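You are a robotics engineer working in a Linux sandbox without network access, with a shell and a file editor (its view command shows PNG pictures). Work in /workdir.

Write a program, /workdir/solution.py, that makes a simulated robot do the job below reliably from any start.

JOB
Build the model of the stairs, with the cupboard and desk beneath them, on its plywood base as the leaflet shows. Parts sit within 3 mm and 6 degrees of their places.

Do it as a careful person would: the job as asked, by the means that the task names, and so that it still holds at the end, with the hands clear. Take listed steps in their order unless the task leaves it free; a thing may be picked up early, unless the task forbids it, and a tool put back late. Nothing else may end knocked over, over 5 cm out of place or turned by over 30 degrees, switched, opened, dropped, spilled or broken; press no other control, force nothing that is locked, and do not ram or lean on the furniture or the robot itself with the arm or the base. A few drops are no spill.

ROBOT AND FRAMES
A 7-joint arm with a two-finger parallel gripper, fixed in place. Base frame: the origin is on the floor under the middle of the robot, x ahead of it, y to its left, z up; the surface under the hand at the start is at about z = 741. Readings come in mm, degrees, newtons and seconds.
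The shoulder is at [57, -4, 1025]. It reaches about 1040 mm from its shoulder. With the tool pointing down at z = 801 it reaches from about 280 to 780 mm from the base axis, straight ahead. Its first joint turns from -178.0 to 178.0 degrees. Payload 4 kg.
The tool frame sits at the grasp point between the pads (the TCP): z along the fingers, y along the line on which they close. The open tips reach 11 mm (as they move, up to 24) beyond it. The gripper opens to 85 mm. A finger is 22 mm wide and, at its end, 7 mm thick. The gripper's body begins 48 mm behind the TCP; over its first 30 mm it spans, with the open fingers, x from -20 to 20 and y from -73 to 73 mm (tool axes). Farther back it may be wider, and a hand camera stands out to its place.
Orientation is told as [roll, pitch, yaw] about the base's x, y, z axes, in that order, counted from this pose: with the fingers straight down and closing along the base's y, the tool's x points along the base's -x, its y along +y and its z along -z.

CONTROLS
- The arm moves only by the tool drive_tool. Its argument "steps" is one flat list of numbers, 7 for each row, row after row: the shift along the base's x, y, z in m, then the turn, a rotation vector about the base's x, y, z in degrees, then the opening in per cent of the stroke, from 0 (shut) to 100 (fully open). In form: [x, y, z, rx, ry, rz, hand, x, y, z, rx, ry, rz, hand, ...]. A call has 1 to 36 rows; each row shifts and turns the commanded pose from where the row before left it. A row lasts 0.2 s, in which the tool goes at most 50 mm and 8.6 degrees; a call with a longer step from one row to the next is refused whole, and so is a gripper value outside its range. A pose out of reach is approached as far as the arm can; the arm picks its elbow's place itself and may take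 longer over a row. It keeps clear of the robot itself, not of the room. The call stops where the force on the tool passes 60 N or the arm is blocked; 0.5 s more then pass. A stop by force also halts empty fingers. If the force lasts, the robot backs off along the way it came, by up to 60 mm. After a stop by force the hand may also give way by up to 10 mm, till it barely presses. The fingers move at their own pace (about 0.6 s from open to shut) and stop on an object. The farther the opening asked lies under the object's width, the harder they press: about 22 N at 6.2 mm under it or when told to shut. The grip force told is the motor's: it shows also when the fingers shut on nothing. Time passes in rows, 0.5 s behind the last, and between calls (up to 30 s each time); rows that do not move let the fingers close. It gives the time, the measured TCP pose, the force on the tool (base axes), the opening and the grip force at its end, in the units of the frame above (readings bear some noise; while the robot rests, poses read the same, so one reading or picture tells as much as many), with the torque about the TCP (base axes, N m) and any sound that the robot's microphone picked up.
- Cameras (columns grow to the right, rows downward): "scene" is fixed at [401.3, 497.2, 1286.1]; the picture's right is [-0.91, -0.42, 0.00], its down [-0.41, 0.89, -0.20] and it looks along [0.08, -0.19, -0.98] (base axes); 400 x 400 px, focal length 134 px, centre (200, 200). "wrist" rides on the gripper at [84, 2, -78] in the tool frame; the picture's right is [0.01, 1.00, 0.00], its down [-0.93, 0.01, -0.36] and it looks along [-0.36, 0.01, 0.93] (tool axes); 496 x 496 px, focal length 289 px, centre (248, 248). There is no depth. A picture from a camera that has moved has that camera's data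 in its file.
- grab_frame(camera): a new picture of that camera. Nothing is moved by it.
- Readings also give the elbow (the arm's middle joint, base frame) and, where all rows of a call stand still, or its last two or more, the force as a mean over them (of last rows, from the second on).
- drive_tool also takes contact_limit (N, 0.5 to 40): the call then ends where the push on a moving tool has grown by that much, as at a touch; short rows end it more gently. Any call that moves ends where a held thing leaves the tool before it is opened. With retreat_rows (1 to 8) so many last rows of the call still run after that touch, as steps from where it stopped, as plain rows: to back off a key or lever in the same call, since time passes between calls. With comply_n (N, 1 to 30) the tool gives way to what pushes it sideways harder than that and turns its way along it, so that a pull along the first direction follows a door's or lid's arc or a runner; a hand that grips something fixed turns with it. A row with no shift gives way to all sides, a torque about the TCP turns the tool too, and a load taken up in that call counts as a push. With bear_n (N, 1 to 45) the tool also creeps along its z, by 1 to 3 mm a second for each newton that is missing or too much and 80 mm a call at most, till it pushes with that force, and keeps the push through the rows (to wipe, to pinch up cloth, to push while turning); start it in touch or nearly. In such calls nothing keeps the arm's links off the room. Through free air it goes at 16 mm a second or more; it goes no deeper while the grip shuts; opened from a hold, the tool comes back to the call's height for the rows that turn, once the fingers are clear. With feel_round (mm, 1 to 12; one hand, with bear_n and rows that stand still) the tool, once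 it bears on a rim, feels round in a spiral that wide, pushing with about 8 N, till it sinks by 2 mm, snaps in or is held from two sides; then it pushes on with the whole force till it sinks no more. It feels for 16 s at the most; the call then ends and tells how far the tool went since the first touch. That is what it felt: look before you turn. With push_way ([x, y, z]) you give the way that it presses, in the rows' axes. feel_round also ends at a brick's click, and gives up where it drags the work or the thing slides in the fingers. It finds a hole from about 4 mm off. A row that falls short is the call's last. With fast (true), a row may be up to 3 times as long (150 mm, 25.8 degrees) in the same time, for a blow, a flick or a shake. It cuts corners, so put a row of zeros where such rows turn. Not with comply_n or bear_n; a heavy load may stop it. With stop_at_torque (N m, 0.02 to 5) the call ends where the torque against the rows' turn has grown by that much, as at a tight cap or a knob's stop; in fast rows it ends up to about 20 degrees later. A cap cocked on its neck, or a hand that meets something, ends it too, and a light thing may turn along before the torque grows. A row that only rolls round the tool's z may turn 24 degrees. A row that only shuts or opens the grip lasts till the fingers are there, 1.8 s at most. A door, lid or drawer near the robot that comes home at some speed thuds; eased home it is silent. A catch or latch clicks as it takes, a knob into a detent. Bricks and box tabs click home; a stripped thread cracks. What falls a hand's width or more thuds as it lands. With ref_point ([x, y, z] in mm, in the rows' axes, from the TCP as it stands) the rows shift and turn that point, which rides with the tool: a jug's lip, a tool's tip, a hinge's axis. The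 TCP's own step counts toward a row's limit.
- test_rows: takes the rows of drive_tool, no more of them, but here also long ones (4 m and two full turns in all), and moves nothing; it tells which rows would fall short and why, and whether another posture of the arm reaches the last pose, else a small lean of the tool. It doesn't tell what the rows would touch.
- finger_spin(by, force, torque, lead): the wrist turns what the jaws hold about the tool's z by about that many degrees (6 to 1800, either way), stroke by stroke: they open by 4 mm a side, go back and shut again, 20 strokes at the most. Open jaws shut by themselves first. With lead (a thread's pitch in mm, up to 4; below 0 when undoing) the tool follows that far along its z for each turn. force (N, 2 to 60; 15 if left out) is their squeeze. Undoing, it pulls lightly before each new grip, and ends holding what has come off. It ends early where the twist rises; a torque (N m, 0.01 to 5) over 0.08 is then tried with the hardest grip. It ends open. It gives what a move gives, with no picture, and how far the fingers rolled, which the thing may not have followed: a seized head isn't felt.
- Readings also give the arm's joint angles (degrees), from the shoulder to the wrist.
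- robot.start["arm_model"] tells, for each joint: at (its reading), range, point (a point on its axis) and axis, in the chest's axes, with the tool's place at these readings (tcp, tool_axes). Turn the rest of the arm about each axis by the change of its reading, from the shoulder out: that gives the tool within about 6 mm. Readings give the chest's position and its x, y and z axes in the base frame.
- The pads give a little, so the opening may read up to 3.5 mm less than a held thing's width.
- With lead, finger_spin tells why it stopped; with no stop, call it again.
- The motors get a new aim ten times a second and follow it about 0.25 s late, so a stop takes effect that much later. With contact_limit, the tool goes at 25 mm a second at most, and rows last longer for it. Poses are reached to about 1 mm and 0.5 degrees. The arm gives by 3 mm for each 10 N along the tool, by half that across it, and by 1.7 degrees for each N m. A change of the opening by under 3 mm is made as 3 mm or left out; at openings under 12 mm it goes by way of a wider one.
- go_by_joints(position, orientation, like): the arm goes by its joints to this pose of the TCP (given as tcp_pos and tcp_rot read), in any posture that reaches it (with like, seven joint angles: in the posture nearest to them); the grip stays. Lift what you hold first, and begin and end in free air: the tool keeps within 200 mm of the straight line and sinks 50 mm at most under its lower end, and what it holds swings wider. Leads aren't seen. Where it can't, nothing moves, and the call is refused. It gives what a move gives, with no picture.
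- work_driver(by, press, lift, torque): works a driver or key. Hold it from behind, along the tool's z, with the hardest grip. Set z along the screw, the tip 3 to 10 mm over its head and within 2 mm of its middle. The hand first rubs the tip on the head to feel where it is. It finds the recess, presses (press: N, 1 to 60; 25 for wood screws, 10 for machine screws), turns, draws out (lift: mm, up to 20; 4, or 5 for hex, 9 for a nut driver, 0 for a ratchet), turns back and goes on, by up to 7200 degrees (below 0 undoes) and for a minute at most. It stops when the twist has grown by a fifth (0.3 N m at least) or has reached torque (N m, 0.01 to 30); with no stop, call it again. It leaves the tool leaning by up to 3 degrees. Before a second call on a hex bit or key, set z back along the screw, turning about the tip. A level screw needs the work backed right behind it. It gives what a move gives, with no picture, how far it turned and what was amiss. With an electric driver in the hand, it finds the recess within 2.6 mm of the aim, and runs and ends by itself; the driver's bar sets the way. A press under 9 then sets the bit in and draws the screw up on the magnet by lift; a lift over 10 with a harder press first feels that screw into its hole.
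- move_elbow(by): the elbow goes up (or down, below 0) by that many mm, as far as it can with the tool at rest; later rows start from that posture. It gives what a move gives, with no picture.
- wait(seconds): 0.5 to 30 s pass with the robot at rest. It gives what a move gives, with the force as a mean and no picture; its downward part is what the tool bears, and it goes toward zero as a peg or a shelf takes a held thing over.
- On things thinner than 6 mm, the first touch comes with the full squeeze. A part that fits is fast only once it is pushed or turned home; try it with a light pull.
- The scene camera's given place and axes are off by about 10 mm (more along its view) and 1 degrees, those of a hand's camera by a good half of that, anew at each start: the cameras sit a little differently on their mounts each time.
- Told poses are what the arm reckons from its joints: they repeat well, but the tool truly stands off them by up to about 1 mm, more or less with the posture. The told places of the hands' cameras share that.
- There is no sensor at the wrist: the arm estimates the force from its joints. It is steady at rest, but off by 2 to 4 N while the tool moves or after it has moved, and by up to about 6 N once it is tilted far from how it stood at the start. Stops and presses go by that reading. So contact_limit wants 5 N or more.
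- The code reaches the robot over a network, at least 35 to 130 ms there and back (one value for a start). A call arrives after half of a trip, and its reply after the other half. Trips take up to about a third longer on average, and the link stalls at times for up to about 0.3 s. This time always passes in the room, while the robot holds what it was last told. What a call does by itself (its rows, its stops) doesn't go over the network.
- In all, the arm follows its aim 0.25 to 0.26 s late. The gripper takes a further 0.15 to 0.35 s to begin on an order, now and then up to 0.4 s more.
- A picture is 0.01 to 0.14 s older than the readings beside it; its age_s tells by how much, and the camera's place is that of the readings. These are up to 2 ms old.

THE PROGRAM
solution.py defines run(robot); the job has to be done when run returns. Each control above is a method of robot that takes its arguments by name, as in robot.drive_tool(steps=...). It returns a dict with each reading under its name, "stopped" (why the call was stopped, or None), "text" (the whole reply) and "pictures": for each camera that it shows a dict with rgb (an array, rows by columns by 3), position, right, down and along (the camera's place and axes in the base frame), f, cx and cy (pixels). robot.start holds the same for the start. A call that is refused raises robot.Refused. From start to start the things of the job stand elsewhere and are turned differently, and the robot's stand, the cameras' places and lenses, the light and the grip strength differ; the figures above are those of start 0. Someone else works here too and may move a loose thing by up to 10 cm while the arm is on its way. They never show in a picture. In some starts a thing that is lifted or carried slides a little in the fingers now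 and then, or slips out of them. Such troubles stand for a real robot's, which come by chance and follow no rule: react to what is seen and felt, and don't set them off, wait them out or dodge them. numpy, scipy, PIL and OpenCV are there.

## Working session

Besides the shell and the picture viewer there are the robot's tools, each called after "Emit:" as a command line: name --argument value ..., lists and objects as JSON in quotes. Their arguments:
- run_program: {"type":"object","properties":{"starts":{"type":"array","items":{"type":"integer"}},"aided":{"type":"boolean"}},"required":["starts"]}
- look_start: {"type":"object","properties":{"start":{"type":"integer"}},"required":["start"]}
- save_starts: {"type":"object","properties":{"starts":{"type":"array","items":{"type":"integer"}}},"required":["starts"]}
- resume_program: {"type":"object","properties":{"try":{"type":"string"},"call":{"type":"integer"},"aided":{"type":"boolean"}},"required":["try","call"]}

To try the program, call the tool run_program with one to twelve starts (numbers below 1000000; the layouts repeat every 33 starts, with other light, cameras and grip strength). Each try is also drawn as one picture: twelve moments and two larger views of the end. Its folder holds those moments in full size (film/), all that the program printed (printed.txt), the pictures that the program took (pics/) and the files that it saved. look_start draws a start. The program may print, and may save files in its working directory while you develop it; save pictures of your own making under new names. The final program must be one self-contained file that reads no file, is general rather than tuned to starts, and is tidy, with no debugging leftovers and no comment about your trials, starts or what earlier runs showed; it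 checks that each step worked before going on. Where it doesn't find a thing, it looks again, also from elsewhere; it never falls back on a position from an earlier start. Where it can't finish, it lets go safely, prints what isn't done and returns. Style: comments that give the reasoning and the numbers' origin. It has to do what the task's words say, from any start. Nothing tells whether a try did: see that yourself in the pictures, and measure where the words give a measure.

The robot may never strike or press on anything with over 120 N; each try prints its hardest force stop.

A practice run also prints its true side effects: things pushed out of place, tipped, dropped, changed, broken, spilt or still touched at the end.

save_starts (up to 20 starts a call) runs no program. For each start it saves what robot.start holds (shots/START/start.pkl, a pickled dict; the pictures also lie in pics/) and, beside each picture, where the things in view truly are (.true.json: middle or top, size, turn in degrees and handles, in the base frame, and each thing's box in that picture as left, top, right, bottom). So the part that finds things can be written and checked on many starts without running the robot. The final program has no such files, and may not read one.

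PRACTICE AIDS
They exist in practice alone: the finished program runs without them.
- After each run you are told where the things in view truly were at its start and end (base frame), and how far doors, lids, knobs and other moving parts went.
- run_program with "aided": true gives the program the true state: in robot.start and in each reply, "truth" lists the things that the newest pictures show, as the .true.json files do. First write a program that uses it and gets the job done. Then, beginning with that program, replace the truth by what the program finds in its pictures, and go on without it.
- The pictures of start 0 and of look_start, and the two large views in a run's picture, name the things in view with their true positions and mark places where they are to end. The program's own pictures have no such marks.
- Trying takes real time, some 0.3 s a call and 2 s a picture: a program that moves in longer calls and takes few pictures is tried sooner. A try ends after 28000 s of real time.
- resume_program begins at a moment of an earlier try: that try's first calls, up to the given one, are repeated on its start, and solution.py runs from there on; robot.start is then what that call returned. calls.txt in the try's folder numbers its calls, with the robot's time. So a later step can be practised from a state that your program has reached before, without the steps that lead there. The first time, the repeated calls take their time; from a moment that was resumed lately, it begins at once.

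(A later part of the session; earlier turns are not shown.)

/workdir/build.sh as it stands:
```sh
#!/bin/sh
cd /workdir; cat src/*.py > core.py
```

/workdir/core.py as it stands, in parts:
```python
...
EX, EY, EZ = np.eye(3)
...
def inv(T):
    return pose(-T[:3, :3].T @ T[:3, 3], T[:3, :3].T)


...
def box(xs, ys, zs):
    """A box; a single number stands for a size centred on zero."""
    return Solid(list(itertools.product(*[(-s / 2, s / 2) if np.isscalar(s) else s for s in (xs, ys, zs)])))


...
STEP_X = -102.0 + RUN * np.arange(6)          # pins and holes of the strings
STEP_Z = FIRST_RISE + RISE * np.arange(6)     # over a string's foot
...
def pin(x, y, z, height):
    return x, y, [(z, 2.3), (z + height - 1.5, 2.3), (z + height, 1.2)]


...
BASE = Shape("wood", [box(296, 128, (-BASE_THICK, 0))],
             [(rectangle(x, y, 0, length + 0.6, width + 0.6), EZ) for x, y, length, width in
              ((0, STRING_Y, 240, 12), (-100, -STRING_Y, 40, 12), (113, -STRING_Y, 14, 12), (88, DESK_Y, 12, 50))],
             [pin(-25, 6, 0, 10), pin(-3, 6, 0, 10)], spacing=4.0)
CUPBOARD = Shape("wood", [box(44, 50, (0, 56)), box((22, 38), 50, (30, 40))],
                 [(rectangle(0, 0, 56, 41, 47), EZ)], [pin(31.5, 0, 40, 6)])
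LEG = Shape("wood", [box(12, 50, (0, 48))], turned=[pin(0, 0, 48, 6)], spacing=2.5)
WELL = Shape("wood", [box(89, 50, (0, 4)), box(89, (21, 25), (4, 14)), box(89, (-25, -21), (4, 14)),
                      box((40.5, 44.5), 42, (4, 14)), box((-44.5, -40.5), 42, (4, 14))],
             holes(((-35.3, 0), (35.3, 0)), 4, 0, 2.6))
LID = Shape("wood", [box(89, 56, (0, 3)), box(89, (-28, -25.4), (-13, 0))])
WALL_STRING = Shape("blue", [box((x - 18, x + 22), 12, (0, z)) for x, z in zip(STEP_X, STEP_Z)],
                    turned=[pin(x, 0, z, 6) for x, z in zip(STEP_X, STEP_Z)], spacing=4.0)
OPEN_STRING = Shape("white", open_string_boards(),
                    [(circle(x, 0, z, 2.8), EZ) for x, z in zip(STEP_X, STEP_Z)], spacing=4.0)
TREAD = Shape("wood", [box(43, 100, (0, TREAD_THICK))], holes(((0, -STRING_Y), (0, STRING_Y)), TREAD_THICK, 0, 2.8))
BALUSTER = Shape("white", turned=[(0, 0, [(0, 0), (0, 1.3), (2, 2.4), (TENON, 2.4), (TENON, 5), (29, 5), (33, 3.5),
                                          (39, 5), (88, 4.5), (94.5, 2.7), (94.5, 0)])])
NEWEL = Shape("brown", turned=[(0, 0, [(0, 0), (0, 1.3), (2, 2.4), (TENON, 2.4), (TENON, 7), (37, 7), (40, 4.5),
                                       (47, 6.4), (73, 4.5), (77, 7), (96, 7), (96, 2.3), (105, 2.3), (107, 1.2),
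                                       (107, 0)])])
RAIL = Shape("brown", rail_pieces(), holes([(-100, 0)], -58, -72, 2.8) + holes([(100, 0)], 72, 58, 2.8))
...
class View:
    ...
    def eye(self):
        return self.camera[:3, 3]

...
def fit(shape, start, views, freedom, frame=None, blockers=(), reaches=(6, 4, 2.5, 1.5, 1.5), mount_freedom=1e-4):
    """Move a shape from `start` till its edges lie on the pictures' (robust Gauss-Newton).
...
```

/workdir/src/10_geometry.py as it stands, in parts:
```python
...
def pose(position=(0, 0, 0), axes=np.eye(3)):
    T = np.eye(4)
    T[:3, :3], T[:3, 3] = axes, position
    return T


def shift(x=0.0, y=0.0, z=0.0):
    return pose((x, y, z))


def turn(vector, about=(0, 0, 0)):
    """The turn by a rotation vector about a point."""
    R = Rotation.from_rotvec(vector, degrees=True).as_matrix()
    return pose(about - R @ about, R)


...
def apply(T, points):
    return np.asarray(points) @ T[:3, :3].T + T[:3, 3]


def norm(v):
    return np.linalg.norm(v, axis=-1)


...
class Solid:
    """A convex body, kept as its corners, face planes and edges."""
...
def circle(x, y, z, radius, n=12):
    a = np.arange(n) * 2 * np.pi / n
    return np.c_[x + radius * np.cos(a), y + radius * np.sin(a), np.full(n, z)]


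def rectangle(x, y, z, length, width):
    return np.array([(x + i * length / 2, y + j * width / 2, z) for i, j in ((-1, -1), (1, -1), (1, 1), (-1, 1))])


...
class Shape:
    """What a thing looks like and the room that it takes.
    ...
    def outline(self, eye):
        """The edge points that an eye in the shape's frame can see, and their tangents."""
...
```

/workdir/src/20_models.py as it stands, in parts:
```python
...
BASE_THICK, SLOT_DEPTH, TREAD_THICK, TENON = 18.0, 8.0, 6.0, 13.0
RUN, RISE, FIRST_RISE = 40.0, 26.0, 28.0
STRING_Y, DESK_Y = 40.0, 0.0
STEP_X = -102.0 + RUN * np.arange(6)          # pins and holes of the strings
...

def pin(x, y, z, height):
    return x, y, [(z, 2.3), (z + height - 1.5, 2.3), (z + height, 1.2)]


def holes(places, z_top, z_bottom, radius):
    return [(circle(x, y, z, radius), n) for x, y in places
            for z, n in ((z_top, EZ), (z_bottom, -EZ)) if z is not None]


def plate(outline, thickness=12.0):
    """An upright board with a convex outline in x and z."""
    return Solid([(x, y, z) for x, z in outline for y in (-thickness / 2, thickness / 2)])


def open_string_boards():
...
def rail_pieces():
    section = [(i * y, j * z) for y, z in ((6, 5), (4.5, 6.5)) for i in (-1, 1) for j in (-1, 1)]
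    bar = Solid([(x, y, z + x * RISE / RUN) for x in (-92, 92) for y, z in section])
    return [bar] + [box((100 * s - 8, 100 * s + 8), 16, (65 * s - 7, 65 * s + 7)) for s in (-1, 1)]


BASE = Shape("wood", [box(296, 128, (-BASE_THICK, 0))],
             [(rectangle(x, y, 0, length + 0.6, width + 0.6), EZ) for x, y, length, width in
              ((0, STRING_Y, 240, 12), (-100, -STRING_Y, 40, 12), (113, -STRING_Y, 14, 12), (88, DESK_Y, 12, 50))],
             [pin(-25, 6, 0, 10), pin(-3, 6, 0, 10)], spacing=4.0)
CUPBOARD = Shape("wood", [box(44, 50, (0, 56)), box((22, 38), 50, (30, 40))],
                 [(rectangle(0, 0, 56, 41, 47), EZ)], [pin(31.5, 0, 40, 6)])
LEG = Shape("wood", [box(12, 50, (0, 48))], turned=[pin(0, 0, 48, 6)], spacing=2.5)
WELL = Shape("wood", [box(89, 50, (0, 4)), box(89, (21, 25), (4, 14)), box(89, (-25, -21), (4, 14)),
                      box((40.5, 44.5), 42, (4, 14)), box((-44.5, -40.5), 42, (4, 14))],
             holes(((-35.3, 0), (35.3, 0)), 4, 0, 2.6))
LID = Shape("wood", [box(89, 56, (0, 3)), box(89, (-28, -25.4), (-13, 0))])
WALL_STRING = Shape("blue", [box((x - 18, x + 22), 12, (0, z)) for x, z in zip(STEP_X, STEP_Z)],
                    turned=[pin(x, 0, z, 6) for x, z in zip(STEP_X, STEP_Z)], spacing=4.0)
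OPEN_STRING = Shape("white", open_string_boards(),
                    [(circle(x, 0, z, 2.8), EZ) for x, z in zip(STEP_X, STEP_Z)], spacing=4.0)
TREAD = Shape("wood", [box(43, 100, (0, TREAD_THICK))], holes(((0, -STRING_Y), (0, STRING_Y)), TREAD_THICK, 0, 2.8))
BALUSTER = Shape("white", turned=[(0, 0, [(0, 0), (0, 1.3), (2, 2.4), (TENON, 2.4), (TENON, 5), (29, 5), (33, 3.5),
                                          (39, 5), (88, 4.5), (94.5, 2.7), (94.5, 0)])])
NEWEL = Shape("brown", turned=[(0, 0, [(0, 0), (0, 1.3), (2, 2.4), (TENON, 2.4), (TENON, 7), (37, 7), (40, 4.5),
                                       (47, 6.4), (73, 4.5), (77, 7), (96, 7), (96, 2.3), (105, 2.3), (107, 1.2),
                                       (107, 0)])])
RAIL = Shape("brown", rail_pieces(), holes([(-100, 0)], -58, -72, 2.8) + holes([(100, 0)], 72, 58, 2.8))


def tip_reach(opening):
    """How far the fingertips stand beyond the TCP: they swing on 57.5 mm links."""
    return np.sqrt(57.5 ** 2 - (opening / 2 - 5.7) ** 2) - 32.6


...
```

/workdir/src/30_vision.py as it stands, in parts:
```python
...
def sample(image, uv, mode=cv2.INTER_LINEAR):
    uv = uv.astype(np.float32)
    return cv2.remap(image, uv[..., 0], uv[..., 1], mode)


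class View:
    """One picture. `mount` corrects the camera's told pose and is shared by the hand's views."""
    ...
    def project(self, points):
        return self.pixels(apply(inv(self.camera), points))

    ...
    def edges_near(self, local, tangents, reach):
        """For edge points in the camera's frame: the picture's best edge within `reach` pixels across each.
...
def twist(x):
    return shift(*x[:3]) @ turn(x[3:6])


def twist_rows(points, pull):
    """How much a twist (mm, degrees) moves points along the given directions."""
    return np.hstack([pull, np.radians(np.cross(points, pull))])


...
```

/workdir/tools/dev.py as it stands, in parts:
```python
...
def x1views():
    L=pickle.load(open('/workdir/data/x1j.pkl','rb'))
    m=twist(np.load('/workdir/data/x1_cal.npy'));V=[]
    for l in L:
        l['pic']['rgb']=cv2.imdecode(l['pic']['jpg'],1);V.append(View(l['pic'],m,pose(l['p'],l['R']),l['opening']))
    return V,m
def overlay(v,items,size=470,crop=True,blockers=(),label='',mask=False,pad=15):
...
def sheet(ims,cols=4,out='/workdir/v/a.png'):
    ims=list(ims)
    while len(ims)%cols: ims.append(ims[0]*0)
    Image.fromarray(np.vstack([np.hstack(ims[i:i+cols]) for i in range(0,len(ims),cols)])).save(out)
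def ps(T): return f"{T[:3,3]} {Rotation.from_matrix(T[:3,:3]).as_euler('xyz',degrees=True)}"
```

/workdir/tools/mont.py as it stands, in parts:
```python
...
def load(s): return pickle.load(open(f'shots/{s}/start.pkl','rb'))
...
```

View /workdir/v/a.png

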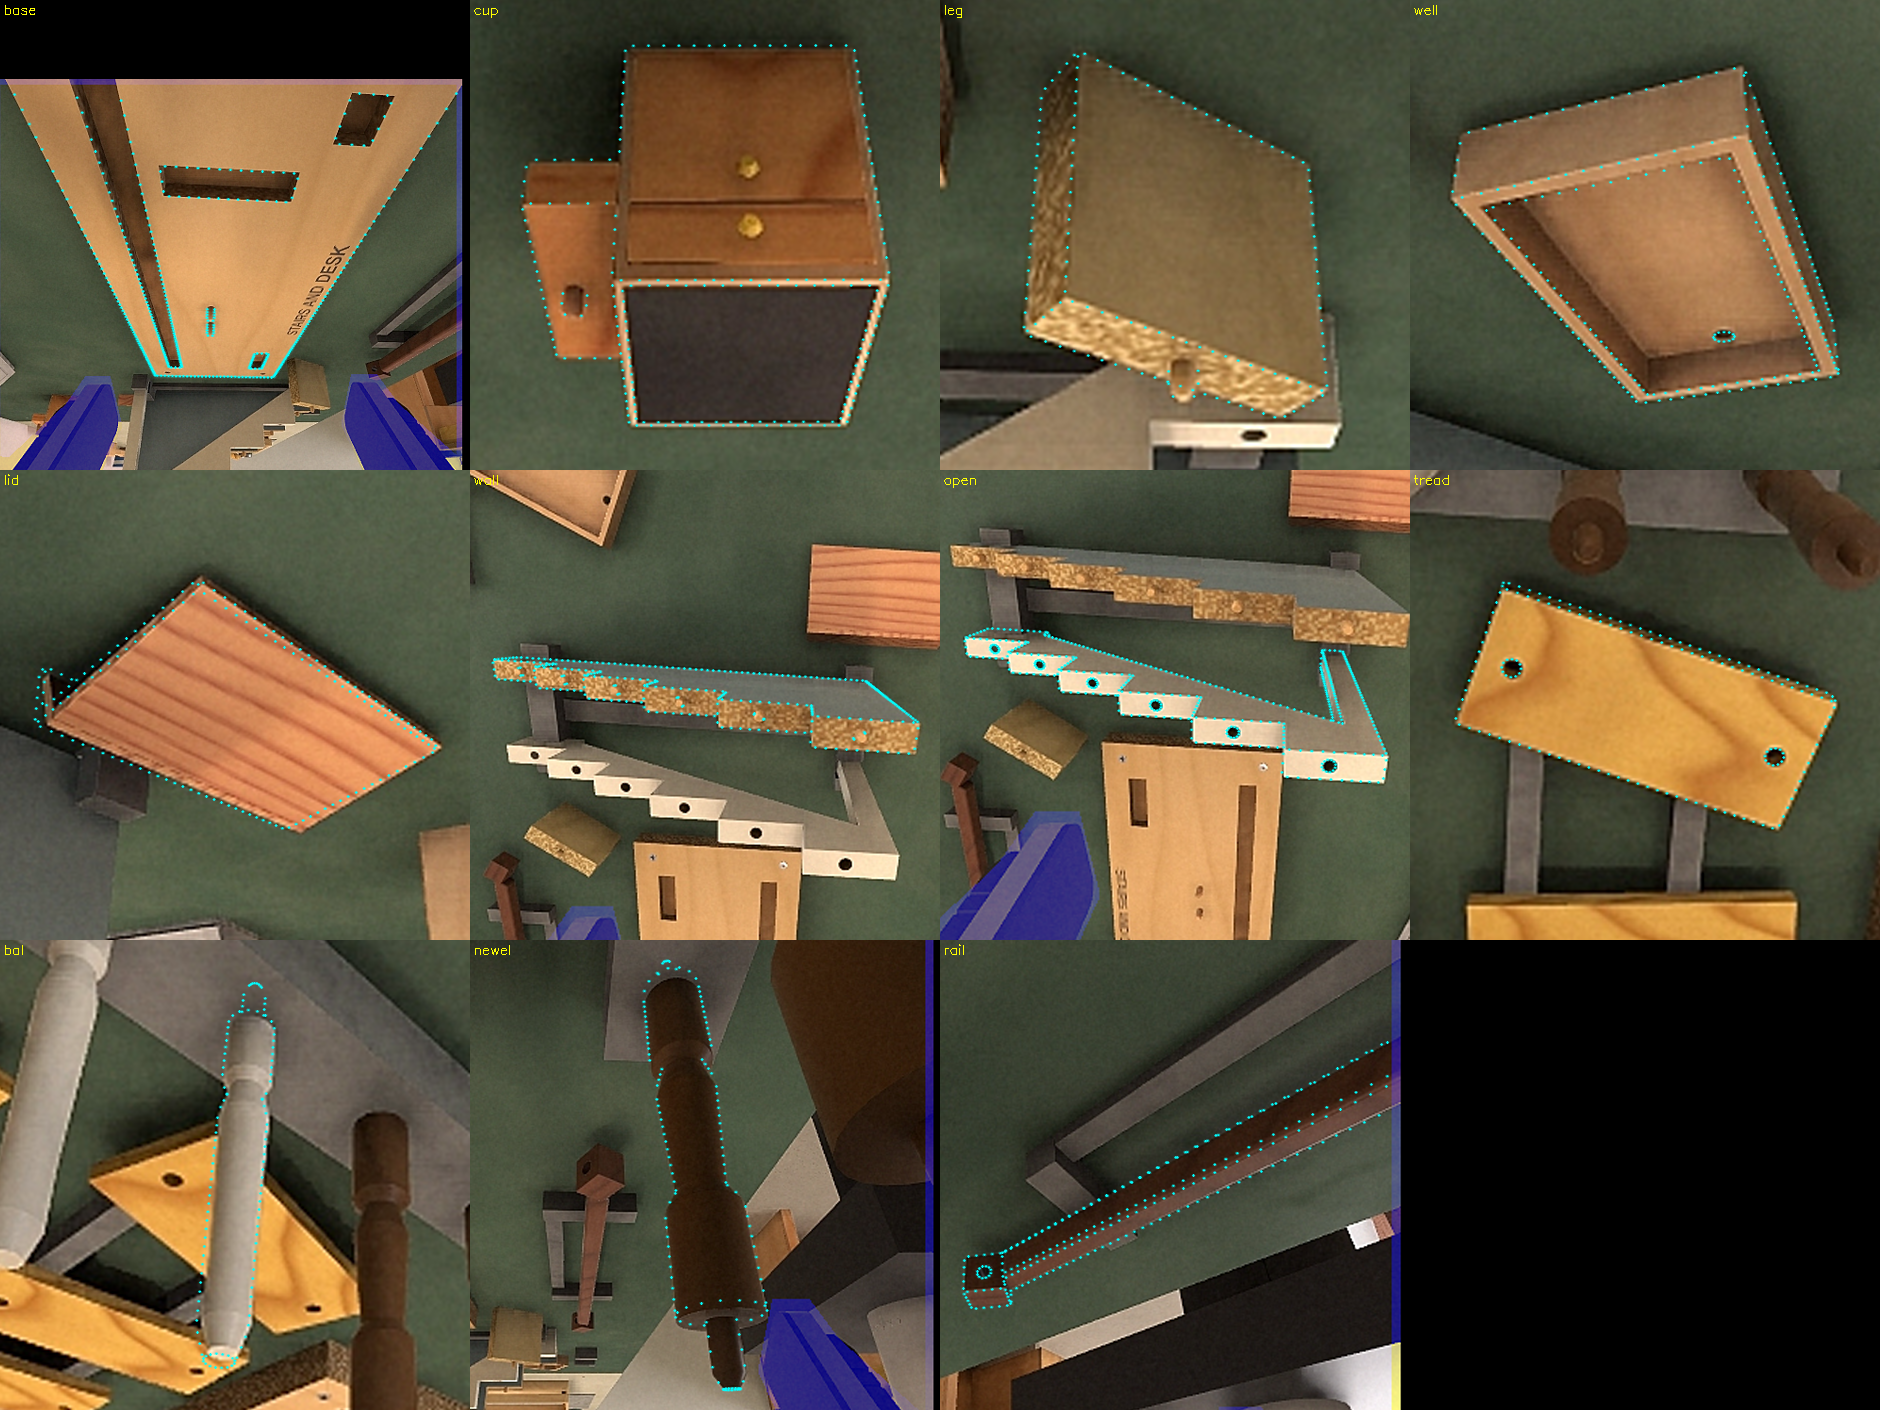

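```bash
cd /workdir; cat > tools/pfit.py <<'E'
from dev import *
from scipy.spatial import cKDTree
from scipy.optimize import least_squares
def pfit(name,build,p0,T,views,blockers=(),rounds=4,free=[5]*6,reach=(2.5,2,1.5,1.5)):
    keys=list(p0);p=np.array([p0[k] for k in keys],float);pi=p.copy()
    mk=lambda p:build(**dict(zip(keys,p)))
    for it in range(rounds):
        s=mk(p);r=fit(s,T,views,free,blockers=blockers,reaches=(3,2,1.5,1.5));T=r.pose
        var=[mk(p+0.05*np.eye(len(p))[j]) for j in range(len(p))]
        Js=[];Rs=[];Ws=[];n=len(p)+6+3*len(views)
        for k,v in enumerate(views):
            Tv=fit(s,T,[v],[.4,.4,.4,.1,.1,.1],blockers=blockers,reaches=(2,1.5)).pose
            P,Tn=v.outline(s,Tv,blockers)
            if len(P)<5: continue
            M=inv(v.camera)@Tv;loc=apply(M,P);nr,off,cl,ln=v.edges_near(loc,Tn@M[:3,:3].T,reach[min(it,3)])
            d=loc[:,2:];pull=np.c_[nr,-(nr*loc[:,:2]).sum(1,keepdims=True)/d]*v.f/d
            J=np.zeros((len(P),n));pl=pull@M[:3,:3]
            for j,s2 in enumerate(var):
                P2,T2=s2.outline(apply(inv(Tv),v.eye));dd,ii=cKDTree(np.c_[P2,5*abs(T2)]).query(np.c_[P,5*abs(Tn)])
                dl=P2[ii]-P;dl-=Tn*(dl*Tn).sum(1,keepdims=True);J[:,j]=np.where(norm(dl)<.12,(dl*pl).sum(1)/.05,0)
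            J[:,len(p):len(p)+6]=twist_rows(P,pl);J[:,len(p)+6+3*k:len(p)+9+3*k]=pull
            off0=((apply(inv(T)@Tv,P)-P)*pl).sum(1)
            Js.append(J);Rs.append(off+off0);Ws.append(cl*ln)
        J,R,W=map(np.concatenate,(Js,Rs,Ws));x=np.zeros(n);pr=np.diag(np.r_[[.3]*len(p),np.array(free,float)**-2,[1/.25**2]*(3*len(views))])
        for sc in (3,1.5,.8,.6):
            w=W/(1+((R-J@x)/sc)**2);H=J.T@(J*w[:,None])+pr;x=np.linalg.solve(H,J.T@(w*R))
        p=p+x[:len(p)];T=T@twist(x[len(p):len(p)+6])
    sd=np.sqrt(np.diag(np.linalg.inv(H)))
    print(name,round(r.support,2),ps(T),' '.join(f'{k}={v:.2f}({e:.1f})' for k,v,e in zip(keys,p,sd)));return mk(p),T
E
cat > tools/m3.py <<'E'
from pfit import *
V,m=x1views();O=pickle.load(open('data/x1_poses.pkl','rb'))
SH=dict(base=BASE,cup=CUPBOARD,leg=LEG,well=WELL,lid=LID,wall=WALL_STRING,open=OPEN_STRING,tread=TREAD,bal=BALUSTER,newel=NEWEL,rail=RAIL)
ims=[]
def go(n,build,T=None,free=[5]*6,**p):
    ii=[i for i in O[n][1] if i not in(13,15,20)]
    s,T=pfit(n,build,p,O[n][0] if T is None else T,[V[i] for i in ii],[(SH[k],O[k][0]) for k in O if k!=n],free=free)
    if n in('lid','well','bal','rail'): ims.append(overlay(V[ii[-1]],[(s,T)],label=n))
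go('base',lambda L,W,H,cl,cw,sy,oy,lx,ly,ll,lw,px1,px2,py,pr,ph,fx,fl,qx,ql:Shape('w',[box(L,W,(-H,0))],[(rectangle(x,y,0,a,b),EZ) for x,y,a,b in((0,sy,240+cl,12+cw),(fx,oy,fl,12+cw),(qx,oy,ql,12+cw),(lx,ly,ll,lw))],[(x,py,[(0,pr),(ph-1.5,pr),(ph,1.2)]) for x in(px1,px2)]),L=296,W=128,H=18,cl=.6,cw=.6,sy=40,oy=-40,lx=88,ly=0,ll=12.6,lw=50.6,px1=-25,px2=-3,py=6,pr=2.3,ph=10,fx=-100,fl=40.6,qx=113,ql=14.6)
go('cup',lambda L,W,H,lx,lw,l0,l1,a,b,px,py,ph:Shape('w',[box(L,W,(0,H)),box((L/2,lx),lw,(l0,l1))],[(rectangle(0,0,H,a,b),EZ)],[pin(px,py,l1,ph)]),L=44,W=50,H=56,lx=38,lw=50,l0=30,l1=40,a=41,b=47,px=31,py=0,ph=6)
go('leg',lambda L,W,H,px,py,pr:Shape('w',[box(L,W,(0,H))],[],[(px,py,[(H,pr),(H+4,pr),(H+6,1.2)])]),L=12,W=50,H=48,px=0,py=0,pr=2.2)
go('well',lambda L,W,H,t,f,x1,x2,y,r:Shape('w',[box(L,W,(0,f)),box(L,(W/2-t,W/2),(f,H)),box(L,(-W/2,t-W/2),(f,H)),box((L/2-t,L/2),W-2*t,(f,H)),box((-L/2,t-L/2),W-2*t,(f,H))],holes(((x1,y),(x2,y)),f,0,r)),L=89,W=50,H=14,t=3.2,f=4,x1=-35.3,x2=35.3,y=0,r=2.6)
go('lid',lambda L,W,t,u,h:Shape('w',[box(L,W,(0,t)),box(L,(-W/2,u-W/2),(-h,0))]),T=shift(658.8,192,737.6)@turn(-4*EZ)@turn(-12.5*EX),L=89,W=56,t=3.5,u=3,h=12)
go('wall',lambda t,px,pr,L:Shape('w',[box((max(x-18,-L) if k else -L,x+22 if k<5 else L),t,(0,z)) for k,(x,z) in enumerate(zip(STEP_X,STEP_Z))],[],[(x+px,0,[(z,pr),(z+4,pr),(z+6,1.2)]) for x,z in zip(STEP_X,STEP_Z)]),t=12,px=0,pr=2.2,L=120)
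go('open',lambda px,py,r:Shape('w',open_string_boards(),[(circle(x+px,py,z,r),EZ) for x,z in zip(STEP_X,STEP_Z)]),px=0,py=0,r=2.8)
go('tread',lambda L,W,t,x1,x2,y1,y2,r1,r2:Shape('w',[box(L,W,(0,t))],holes([(x1,y1)],t,0,r1)+holes([(x2,y2)],t,0,r2)),L=43,W=100,t=6,x1=0,x2=0,y1=-40,y2=40,r1=2.8,r2=2.8)
go('bal',lambda r1,z1,r2,z2,r3,z3,r4,z4,r5,z5:Shape('w',turned=[(0,0,[(13,0),(13,r1),(z1,r1),(z2,r2),(z3,r3),(z4,r4),(z5,r5),(z5,0)])]),T=shift(332.6,-403.8,736.5),free=[5,5,.2,1,1,1],r1=5,z1=29,r2=3.5,z2=33,r3=5,z3=39,r4=4.5,z4=88,r5=2.7,z5=94)
go('newel',lambda r1,z1,r2,z2,r3,z3,r4,z4,z5,z6,r7,z7,z8,r8:Shape('w',turned=[(0,0,[(13,0),(13,r1),(z1,r1),(z2,r2),(z3,r3),(z4,r4),(z5,r1),(z6,r1),(z6,r7),(z7,r7),(z8,r8),(z8,0)])]),T=shift(339.5,-316.1,736.5),free=[5,5,.2,1,1,1],r1=7,z1=37,r2=4.5,z2=40,r3=6.4,z3=47,r4=4.5,z4=73,z5=77,z6=96,r7=2.3,z7=105,z8=107,r8=1.2)
def rail(w,up,dn,cu,cd,e,b,h,r):
    sec=[(i*y,z) for i in(-1,1) for y,z in((w,up-cu),(w-cu,up),(w,-dn+cd),(w-cd,-dn))]
    return Shape('b',[Solid([(x,y,z+x*.65) for x in(-e,e) for y,z in sec])]+[box((100*s-b,100*s+b),2*b,(65*s-h,65*s+h)) for s in(-1,1)],holes([(-100,0)],-65+h,-65-h,r)+holes([(100,0)],65+h,65-h,r))
go('rail',rail,T=shift(367.07,-117.55,749.5)@turn(-127.2*EZ)@turn(-90*EX),w=6,up=6.5,dn=6.5,cu=1.5,cd=1.5,e=92,b=8,h=7,r=2.8)
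sheet(ims)
E
python3 tools/m3.py
```

```text
base 0.95 [ 533.94 -129.64  749.67] [  0.05  -0.02 -94.28] L=295.70(0.2) W=127.93(0.1) H=17.65(0.1) cl=0.38(0.2) cw=0.67(0.0) sy=39.94(0.0) oy=-39.94(0.0) lx=88.44(0.1) ly=-0.02(0.1) ll=12.71(0.1) lw=50.53(0.1) px1=-24.89(0.2) px2=-2.88(0.2) py=5.95(0.1) pr=2.50(0.1) ph=8.90(0.6) fx=-99.88(0.1) fl=40.68(0.1) qx=112.97(0.1) ql=14.70(0.1)
cup 0.87 [789.76 184.45 731.71] [ -0.11   0.07 -20.77] L=43.97(0.1) W=49.95(0.1) H=55.53(0.2) lx=37.92(0.1) lw=50.05(0.2) l0=30.13(0.4) l1=39.32(0.3) a=40.81(0.1) b=46.77(0.1) px=31.78(0.4) py=-0.08(0.8) ph=5.70(0.9)
leg 0.75 [441.99  29.9  731.6 ] [   0.08    0.13 -127.  ] L=11.96(0.1) W=49.83(0.1) H=47.51(0.2) px=-0.12(0.3) py=0.09(0.2) pr=1.94(0.2)
well 0.91 [459.07 264.47 731.53] [  0.15  -0.06 -27.92] L=89.47(0.1) W=50.04(0.1) H=13.58(0.1) t=3.41(0.0) f=3.62(0.2) x1=-35.26(0.1) x2=35.25(0.1) y=0.03(0.1) r=2.39(0.1)
lid 0.74 [659.05 192.97 739.55] [-11.88  -0.03  -3.72] L=89.29(0.1) W=52.78(0.1) t=1.96(0.2) u=2.20(0.6) h=14.31(1.2)
wall 0.76 [534.07 141.78 734.32] [ 0.06 -0.08 -4.18] t=11.81(0.0) px=-0.07(0.1) pr=2.52(0.1) L=119.81(0.1)
open 0.86 [529.86  86.77 734.31] [ 0.01 -0.1  -4.17] px=-0.02(0.0) py=-0.01(0.0) r=2.79(0.0)
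tread 0.88 [ 409.51 -348.03  742.03] [ -0.06  -0.15 -20.57] L=42.83(0.1) W=99.82(0.2) t=5.51(0.2) x1=0.01(0.1) x2=0.01(0.1) y1=-39.96(0.1) y2=39.96(0.1) r1=2.90(0.1) r2=2.90(0.1)
bal 0.68 [ 333.09 -404.05  737.39] [-0.02  0.04  0.02] r1=4.93(0.1) z1=30.25(1.1) r2=3.88(0.3) z2=33.75(1.0) r3=4.94(0.1) z3=39.62(1.2) r4=4.18(0.1) z4=88.75(0.7) r5=2.60(0.1) z5=94.13(0.2)
newel 0.68 [ 339.42 -316.2   737.13] [ 0.06  0.02 -0.01] r1=6.82(0.0) z1=37.24(0.9) r2=4.35(0.3) z2=41.14(0.8) r3=6.29(0.1) z3=48.52(0.7) r4=4.62(0.1) z4=72.39(0.6) z5=76.60(0.6) z6=96.21(0.2) r7=2.41(0.1) z7=104.62(0.6) z8=106.66(0.2) r8=1.27(0.1)
rail 0.72 [ 367.21 -117.45  749.25] [ -89.27    0.42 -127.21] w=5.29(0.0) up=5.24(0.1) dn=5.73(0.1) cu=0.07(0.0) cd=-0.02(0.1) e=91.52(0.1) b=7.80(0.0) h=6.89(0.0) r=2.87(0.1)
```

View /workdir/v/a.png

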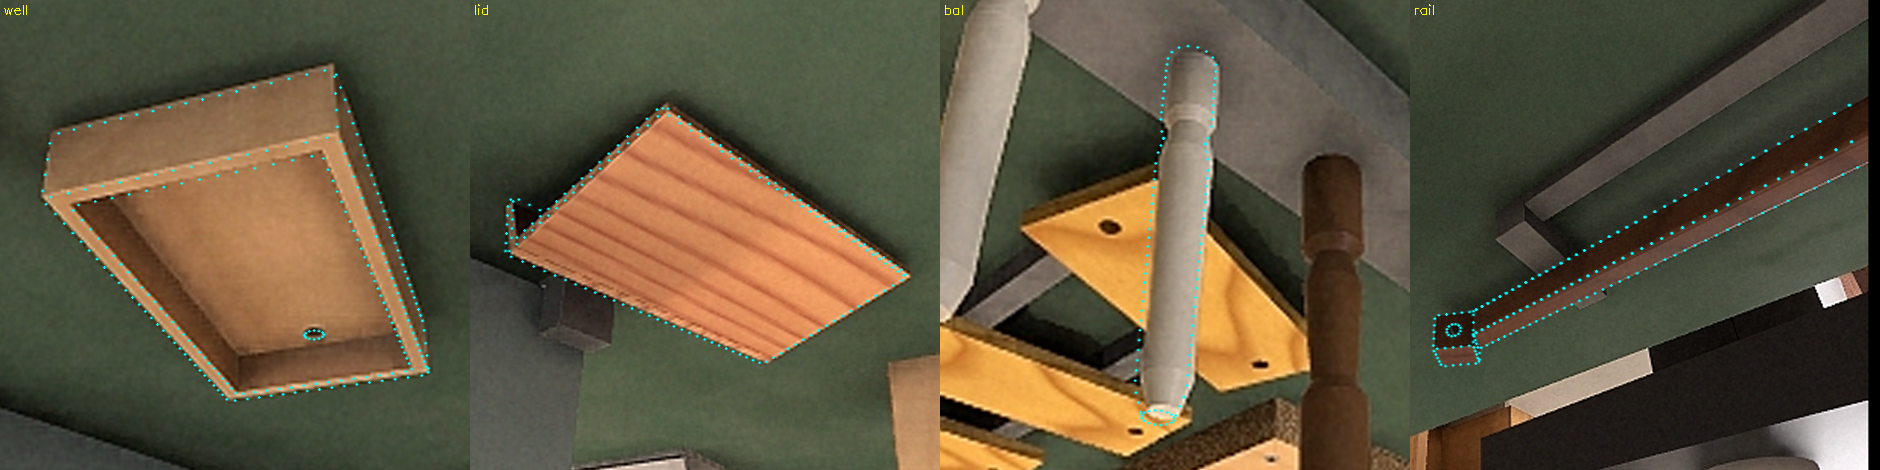

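```bash
cd /workdir; cat > tools/m4.py <<'E'
from dev import *
V,m=x1views();O=pickle.load(open('data/x1_poses.pkl','rb'))
def orth(v,T,xr,yr,s,grid=5):
    U,W=np.meshgrid(np.arange(xr[0],xr[1],1/s),np.arange(yr[1],yr[0],-1/s));im=sample(v.rgb,v.project(apply(T,np.stack([U,W,0*U],-1))),cv2.INTER_CUBIC)
    im=(255*(im/255.)**.7).astype(np.uint8)
    for a in range(xr[0],xr[1],grid):
        cv2.putText(im,str(a),(int((a-xr[0])*s)-8,10),0,.33,(0,255,255),1)
        for b in range(yr[0],yr[1],grid): cv2.circle(im,(int((a-xr[0])*s),int((yr[1]-b)*s)),1,(0,120,255),-1)
    for b in range(yr[0],yr[1],grid): cv2.putText(im,str(b),(0,int((yr[1]-b)*s)+4),0,.33,(0,255,255),1)
    return im
if __name__=='__main__':
  T=shift(659.05,192.97,739.55)@turn(-3.72*EZ)@turn(-11.9*EX);YZ=pose(axes=np.c_[EY,EZ,EX])
  ims=[orth(V[i],T@shift(x)@YZ,(-35,30),(-20,10),9) for i,x in((85,44.7),(87,44.7),(75,-44.7))]
  T=shift(367.2,-117.45,749.3)@turn(-127.2*EZ)@turn(-90*EX)
  def crop(v,P,h=22):
    u=v.project(P);k=270/(2*h);im=cv2.warpAffine(v.rgb,np.array([[k,0,292-u[0]*k],[0,k,135-u[1]*k]]),(585,270),flags=cv2.INTER_CUBIC)[::-1,::-1];return (255*(im/255.)**.55).astype(np.uint8)
  ims+=[crop(V[i],apply(T,np.array([85,0,55])*s)) for i,s in((46,1),(48,1),(51,1),(58,-1),(60,-1),(62,-1))]
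  sheet(ims,3)
E
python3 tools/m4.py
```

```text
(no output)
```

View /workdir/v/a.png

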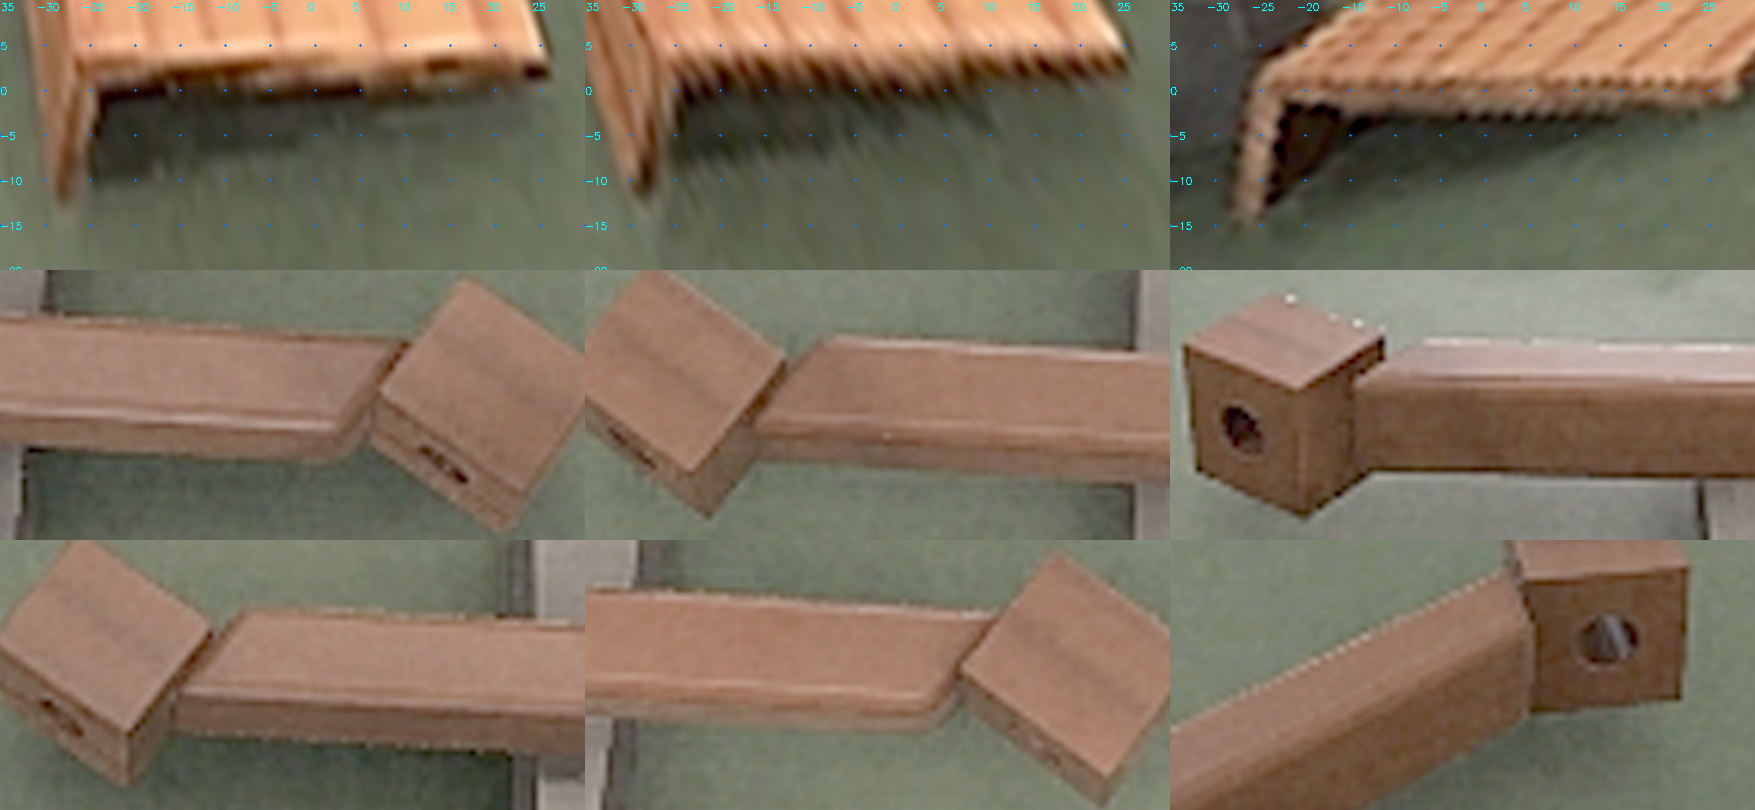

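```bash
cd /workdir; python3 - <<'E'
s=open('src/20_models.py').read()
a=s.index('BASE = Shape');b=s.index('def tip_reach')
s=s[:a]+'''BASE = Shape("wood", [box(296, 128, (-BASE_THICK, 0))],
             [(rectangle(x, y, 0, length + 0.6, width + 0.6), EZ) for x, y, length, width in
              ((0, STRING_Y, 240, 12), (-100, -STRING_Y, 40, 12), (113, -STRING_Y, 14, 12), (LEG_X, 0, 12, 50))],
             [pin(CUPBOARD_X + x, 6, 0, 9.5, 2.5) for x in (-11, 11)], spacing=4.0)
CUPBOARD = Shape("wood", [box(44, 50, (0, 56)), box((22, 38), 50, (30, 40))],
                 [(rectangle(0, 0, 56, 40.9, 46.9), EZ)], [pin(32, 0, 40, 6, 2)])
LEG = Shape("wood", [box(12, 50, (0, 48))], turned=[pin(0, 0, 48, 6, 2)], spacing=2.5)
WELL = Shape("wood", [box(89.5, 50, (0, 4))] + [box(89.5, (21.6 * s, 25 * s), (4, 14)) for s in (-1, 1)]
             + [box((41.35 * s, 44.75 * s), 43.2, (4, 14)) for s in (-1, 1)],
             holes(((-35.25, 0), (35.25, 0)), 4, 0, 2.4))
LID = Shape("wood", [box(89.4, (-27.8, 25), (0, 2.5)),
                     Solid([(x, y, z) for x in (-44.7, 44.7)
                            for y, z in ((-27.8, 2.5), (-25.3, 0), (-28.1, -13.5), (-30.6, -13.5))])])
WALL_STRING = Shape("blue", [box((x - 18, x + 22), 12, (0, z)) for x, z in zip(STEP_X, STEP_Z)],
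                    turned=[pin(x, 0, z, 6, 2.5) for x, z in zip(STEP_X, STEP_Z)], spacing=4.0)
OPEN_STRING = Shape("white", open_string_boards(),
                    [(circle(x, 0, z, 2.8), EZ) for x, z in zip(STEP_X, STEP_Z)], spacing=4.0)
TREAD = Shape("wood", [box(43, 100, (0, TREAD_THICK))], holes(((0, -STRING_Y), (0, STRING_Y)), TREAD_THICK, 0, 2.9))
TENON_PROFILE = [(0, 0), (0, 1.3), (2, 2.5), (TENON, 2.5)]
BALUSTER = Shape("white", turned=[(0, 0, TENON_PROFILE + [(TENON, 5), (30.5, 5), (34, 3.8), (40, 5), (89, 4.2),
                                                          (94.8, 2.6), (94.8, 0)])])
NEWEL = Shape("brown", turned=[(0, 0, TENON_PROFILE + [(TENON, 6.9), (37.5, 6.9), (41.5, 4.4), (48.5, 6.3), (73, 4.6),
                                                       (77, 6.9), (96.7, 6.9), (96.7, 2.45), (105, 2.45), (107.2, 1.3),
                                                       (107.2, 0)])])
RAIL = Shape("brown", rail_pieces(), holes([(-100, 0)], -58, -72, 2.9) + holes([(100, 0)], 72, 58, 2.9))


'''+s[b:]
s=s.replace('''def pin(x, y, z, height):
    return x, y, [(z, 2.3), (z + height - 1.5, 2.3), (z + height, 1.2)]''','''def pin(x, y, z, height, radius):
    return x, y, [(z, radius), (z + height - 2, radius), (z + height, radius / 2)]''')
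s=s.replace("STRING_Y, DESK_Y = 40.0, 0.0","STRING_Y, CUPBOARD_X, LEG_X = 40.0, -14.0, 88.5")
s=s.replace('''    section = [(i * y, j * z) for y, z in ((6, 5), (4.5, 6.5)) for i in (-1, 1) for j in (-1, 1)]
    bar = Solid([(x, y, z + x * RISE / RUN) for x in (-92, 92) for y, z in section])
''','''    # The bar is 12 wide and 10 high; its rounded corners make it look a little slimmer.
    bar = plate([(x, z + x * RISE / RUN) for x in (-92, 92) for z in (-5.6, 5.6)], 11.0)
''')
open('src/20_models.py','w').write(s)
E
./build.sh; cat > tools/col.py <<'E'
from dev import *
def lc(rgb):
    x=np.log(rgb.astype(float)+4);return np.stack([x[...,0]-x[...,1],x[...,2]-x[...,1],x[...,1]],-1)
for s in range(20):
    d=pickle.load(open(f'shots/{s}/start.pkl','rb'));t=json.load(open(f'shots/{s}/pics/000_scene.true.json'))['things']
    out=f'{s:2d}'
    for cam in('wrist','scene'):
        v=View(d['pictures'][cam]);c=lc(cv2.GaussianBlur(v.rgb,(0,0),1));f=c.reshape(-1,3);g=f[(f[:,0]<-.08)&(f[:,1]<0)&(f[:,2]>3.6)];mat=np.median(g,0)
        out+=f' | mat{mat}'
        for n in(('stair tread','newel post','baluster') if cam=='wrist' else('stair tread',)):
            uv=np.array([v.project(np.array(x['centre'])) if 'box' not in x or cam=='wrist' else np.reshape(x['box'],(2,2)).mean(0) for x in t if x['name']==n]).round().astype(int)
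            best=[]
            for u in uv:
                if u.min()>8 and u.max()<c.shape[0]-8:
                    p=c[u[1]-7:u[1]+8,u[0]-7:u[0]+8].reshape(-1,3);best.append(p[np.argsort(p[:,0 if n=='newel post' else 2])[-15]])
            if best: out+=f' {n[:3]}{np.median(best,0)-mat}'
    print(out)
E
python3 tools/col.py
```

```text
 0 | mat[-0.13 -0.2   4.45] sta[ 0.33 -0.34  0.78] new[ 0.5  -0.17 -0.34] bal[ 0.18 -0.03  0.63] | mat[-0.1  -0.19  4.58] sta[ 0.33 -0.3   0.67]
 1 | mat[-0.12 -0.27  4.57] sta[ 0.38 -0.48  0.72] new[ 0.48 -0.2  -0.66] bal[0.21 0.16 0.7 ] | mat[-0.14 -0.25  4.44] sta[ 0.44 -0.47  0.51]
 2 | mat[-0.15 -0.27  4.39] sta[ 0.43 -0.64  0.62] new[ 0.69 -0.15 -0.28] bal[0.2  0.15 0.86] | mat[-0.13 -0.27  4.39] sta[ 0.45 -0.54  0.54]
 3 | mat[-0.18 -0.33  4.3 ] sta[ 0.52 -0.21  0.53] new[ 0.59 -0.15 -0.04] bal[0.2  0.18 0.99] | mat[-0.18 -0.28  4.06] sta[ 0.57 -0.34  0.45]
 4 | mat[-0.1  -0.24  4.43] sta[ 0.46 -0.77  0.66] new[ 0.53 -0.07 -0.23] bal[0.22 0.1  0.57] | mat[-0.08 -0.13  4.32] sta[ 0.51 -0.63  0.41]
 5 | mat[-0.14 -0.23  4.09] sta[ 0.46 -0.46  0.79] new[ 0.57 -0.01  0.02] bal[0.17 0.16 0.99] | mat[-0.09 -0.17  4.19] sta[ 0.42 -0.33  0.65]
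 6 | mat[-0.09 -0.24  4.52] sta[ 0.41 -0.15  0.68] new[ 0.63  0.05 -0.69] bal[0.18 0.15 0.56] | mat[-0.09 -0.24  4.45] sta[ 0.5  -0.13  0.63]
 7 | mat[-0.27 -0.24  4.52] sta[ 0.5  -0.37  0.61] new[ 0.69 -0.27 -0.02] bal[0.2  0.15 0.9 ] | mat[-0.18 -0.23  4.37] sta[ 0.55 -0.34  0.5 ]
 8 | mat[-0.09 -0.23  4.42] sta[ 0.44 -0.53  0.67] new[ 0.59 -0.34 -0.18] bal[0.14 0.11 1.08] | mat[-0.14 -0.34  4.2 ] sta[ 0.5  -0.83  0.54]
 9 | mat[-0.12 -0.21  4.3 ] sta[ 0.42 -0.47  0.68] new[ 0.71 -0.27 -0.78] bal[0.22 0.04 0.8 ] | mat[-0.14 -0.27  4.45] sta[ 0.42 -0.46  0.5 ]
10 | mat[-0.15 -0.29  4.38] sta[ 0.34 -0.09  0.03] | mat[-0.1  -0.32  4.32] sta[ 0.51 -0.21  0.4 ]
11 | mat[-0.19 -0.32  4.52] sta[ 0.55 -0.35  0.55] bal[0.21 0.07 0.52] | mat[-0.18 -0.33  4.54] sta[ 0.47 -0.23  0.55]
12 | mat[-0.17 -0.22  4.51] sta[ 0.51 -0.43  0.52] bal[0.21 0.07 0.63] | mat[-0.13 -0.15  4.47] sta[ 0.48 -0.42  0.32]
13 | mat[-0.1  -0.19  4.65] sta[ 0.28 -0.28  0.66] new[ 0.77 -0.28 -0.59] bal[0.13 0.13 0.81] | mat[-0.16 -0.24  4.56] sta[ 0.38 -0.45  0.6 ]
14 | mat[-0.22 -0.32  4.5 ] sta[ 0.45 -0.55  0.56] bal[0.17 0.17 0.43] | mat[-0.12 -0.23  4.43] sta[ 0.46 -0.48  0.49]
15 | mat[-0.15 -0.31  4.57] sta[ 0.42 -0.52  0.58] new[ 0.56 -0.2  -0.45] bal[0.13 0.15 0.62] | mat[-0.09 -0.24  4.58] sta[ 0.45 -0.43  0.5 ]
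16 | mat[-0.11 -0.16  4.16] sta[ 0.45 -0.61  0.61] new[ 0.62 -0.47 -0.4 ] bal[0.17 0.11 0.99] | mat[-0.09 -0.2   4.16] sta[ 0.47 -0.62  0.39]
17 | mat[-0.15 -0.29  4.34] sta[ 0.43 -0.55  0.67] new[ 0.7  -0.06 -0.08] bal[0.16 0.2  0.95] | mat[nan nan nan] sta[nan nan nan]
18 | mat[-0.19 -0.33  4.38] sta[ 0.42 -0.32  0.68] new[ 0.59 -0.3  -0.53] bal[0.23 0.13 0.7 ] | mat[-0.1  -0.23  4.22] sta[ 0.45 -0.29  0.67]
19 | mat[-0.08 -0.25  4.52] sta[ 0.21 -0.5   0.89] new[ 0.67 -0.54 -0.59] bal[0.18 0.05 0.45] | mat[-0.08 -0.27  4.62] sta[ 0.2  -0.62  0.82]
numpy/_core/fromnumeric.py:3860: RuntimeWarning: Mean of empty slice.
  return _methods._mean(a, axis=axis, dtype=dtype,
numpy/_core/_methods.py:136: RuntimeWarning: invalid value encountered in divide
  ret = um.true_divide(
```

```bash
cd /workdir; cat > tools/m5.py <<'E'
from pfit import *
V,m=x1views()
T=shift(701,-160,731.5)@turn(-107*EZ)@turn(60*EX)
mk=lambda L,H:Shape('white',[box(L,(0,H),(-1,0))],spacing=8)
ii=[0,3,4,7,8,9,10,11,12,13,19,29,37,38,96]
r=fit(mk(425,305),T,[V[i] for i in ii],[20,20,20,5,5,5],reaches=(40,30,20,12,8,6,4));print(ps(r.pose),r.support)
s,T=pfit('leaf',mk,dict(L=425,H=305),r.pose,[V[i] for i in ii],rounds=6,reach=(20,12,6,3))
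ims=[overlay(V[i],[(s,T)],crop=False) for i in(0,3,11,37)]
sheet(ims)
E
python3 tools/m5.py
```

```text
[ 708.91 -164.53  734.98] [  58.9    -0.32 -109.84] 0.6777043150185418
leaf 0.8 [ 707.95 -164.66  736.91] [  59.83   -0.01 -109.57] L=420.43(0.2) H=300.68(0.2)
```

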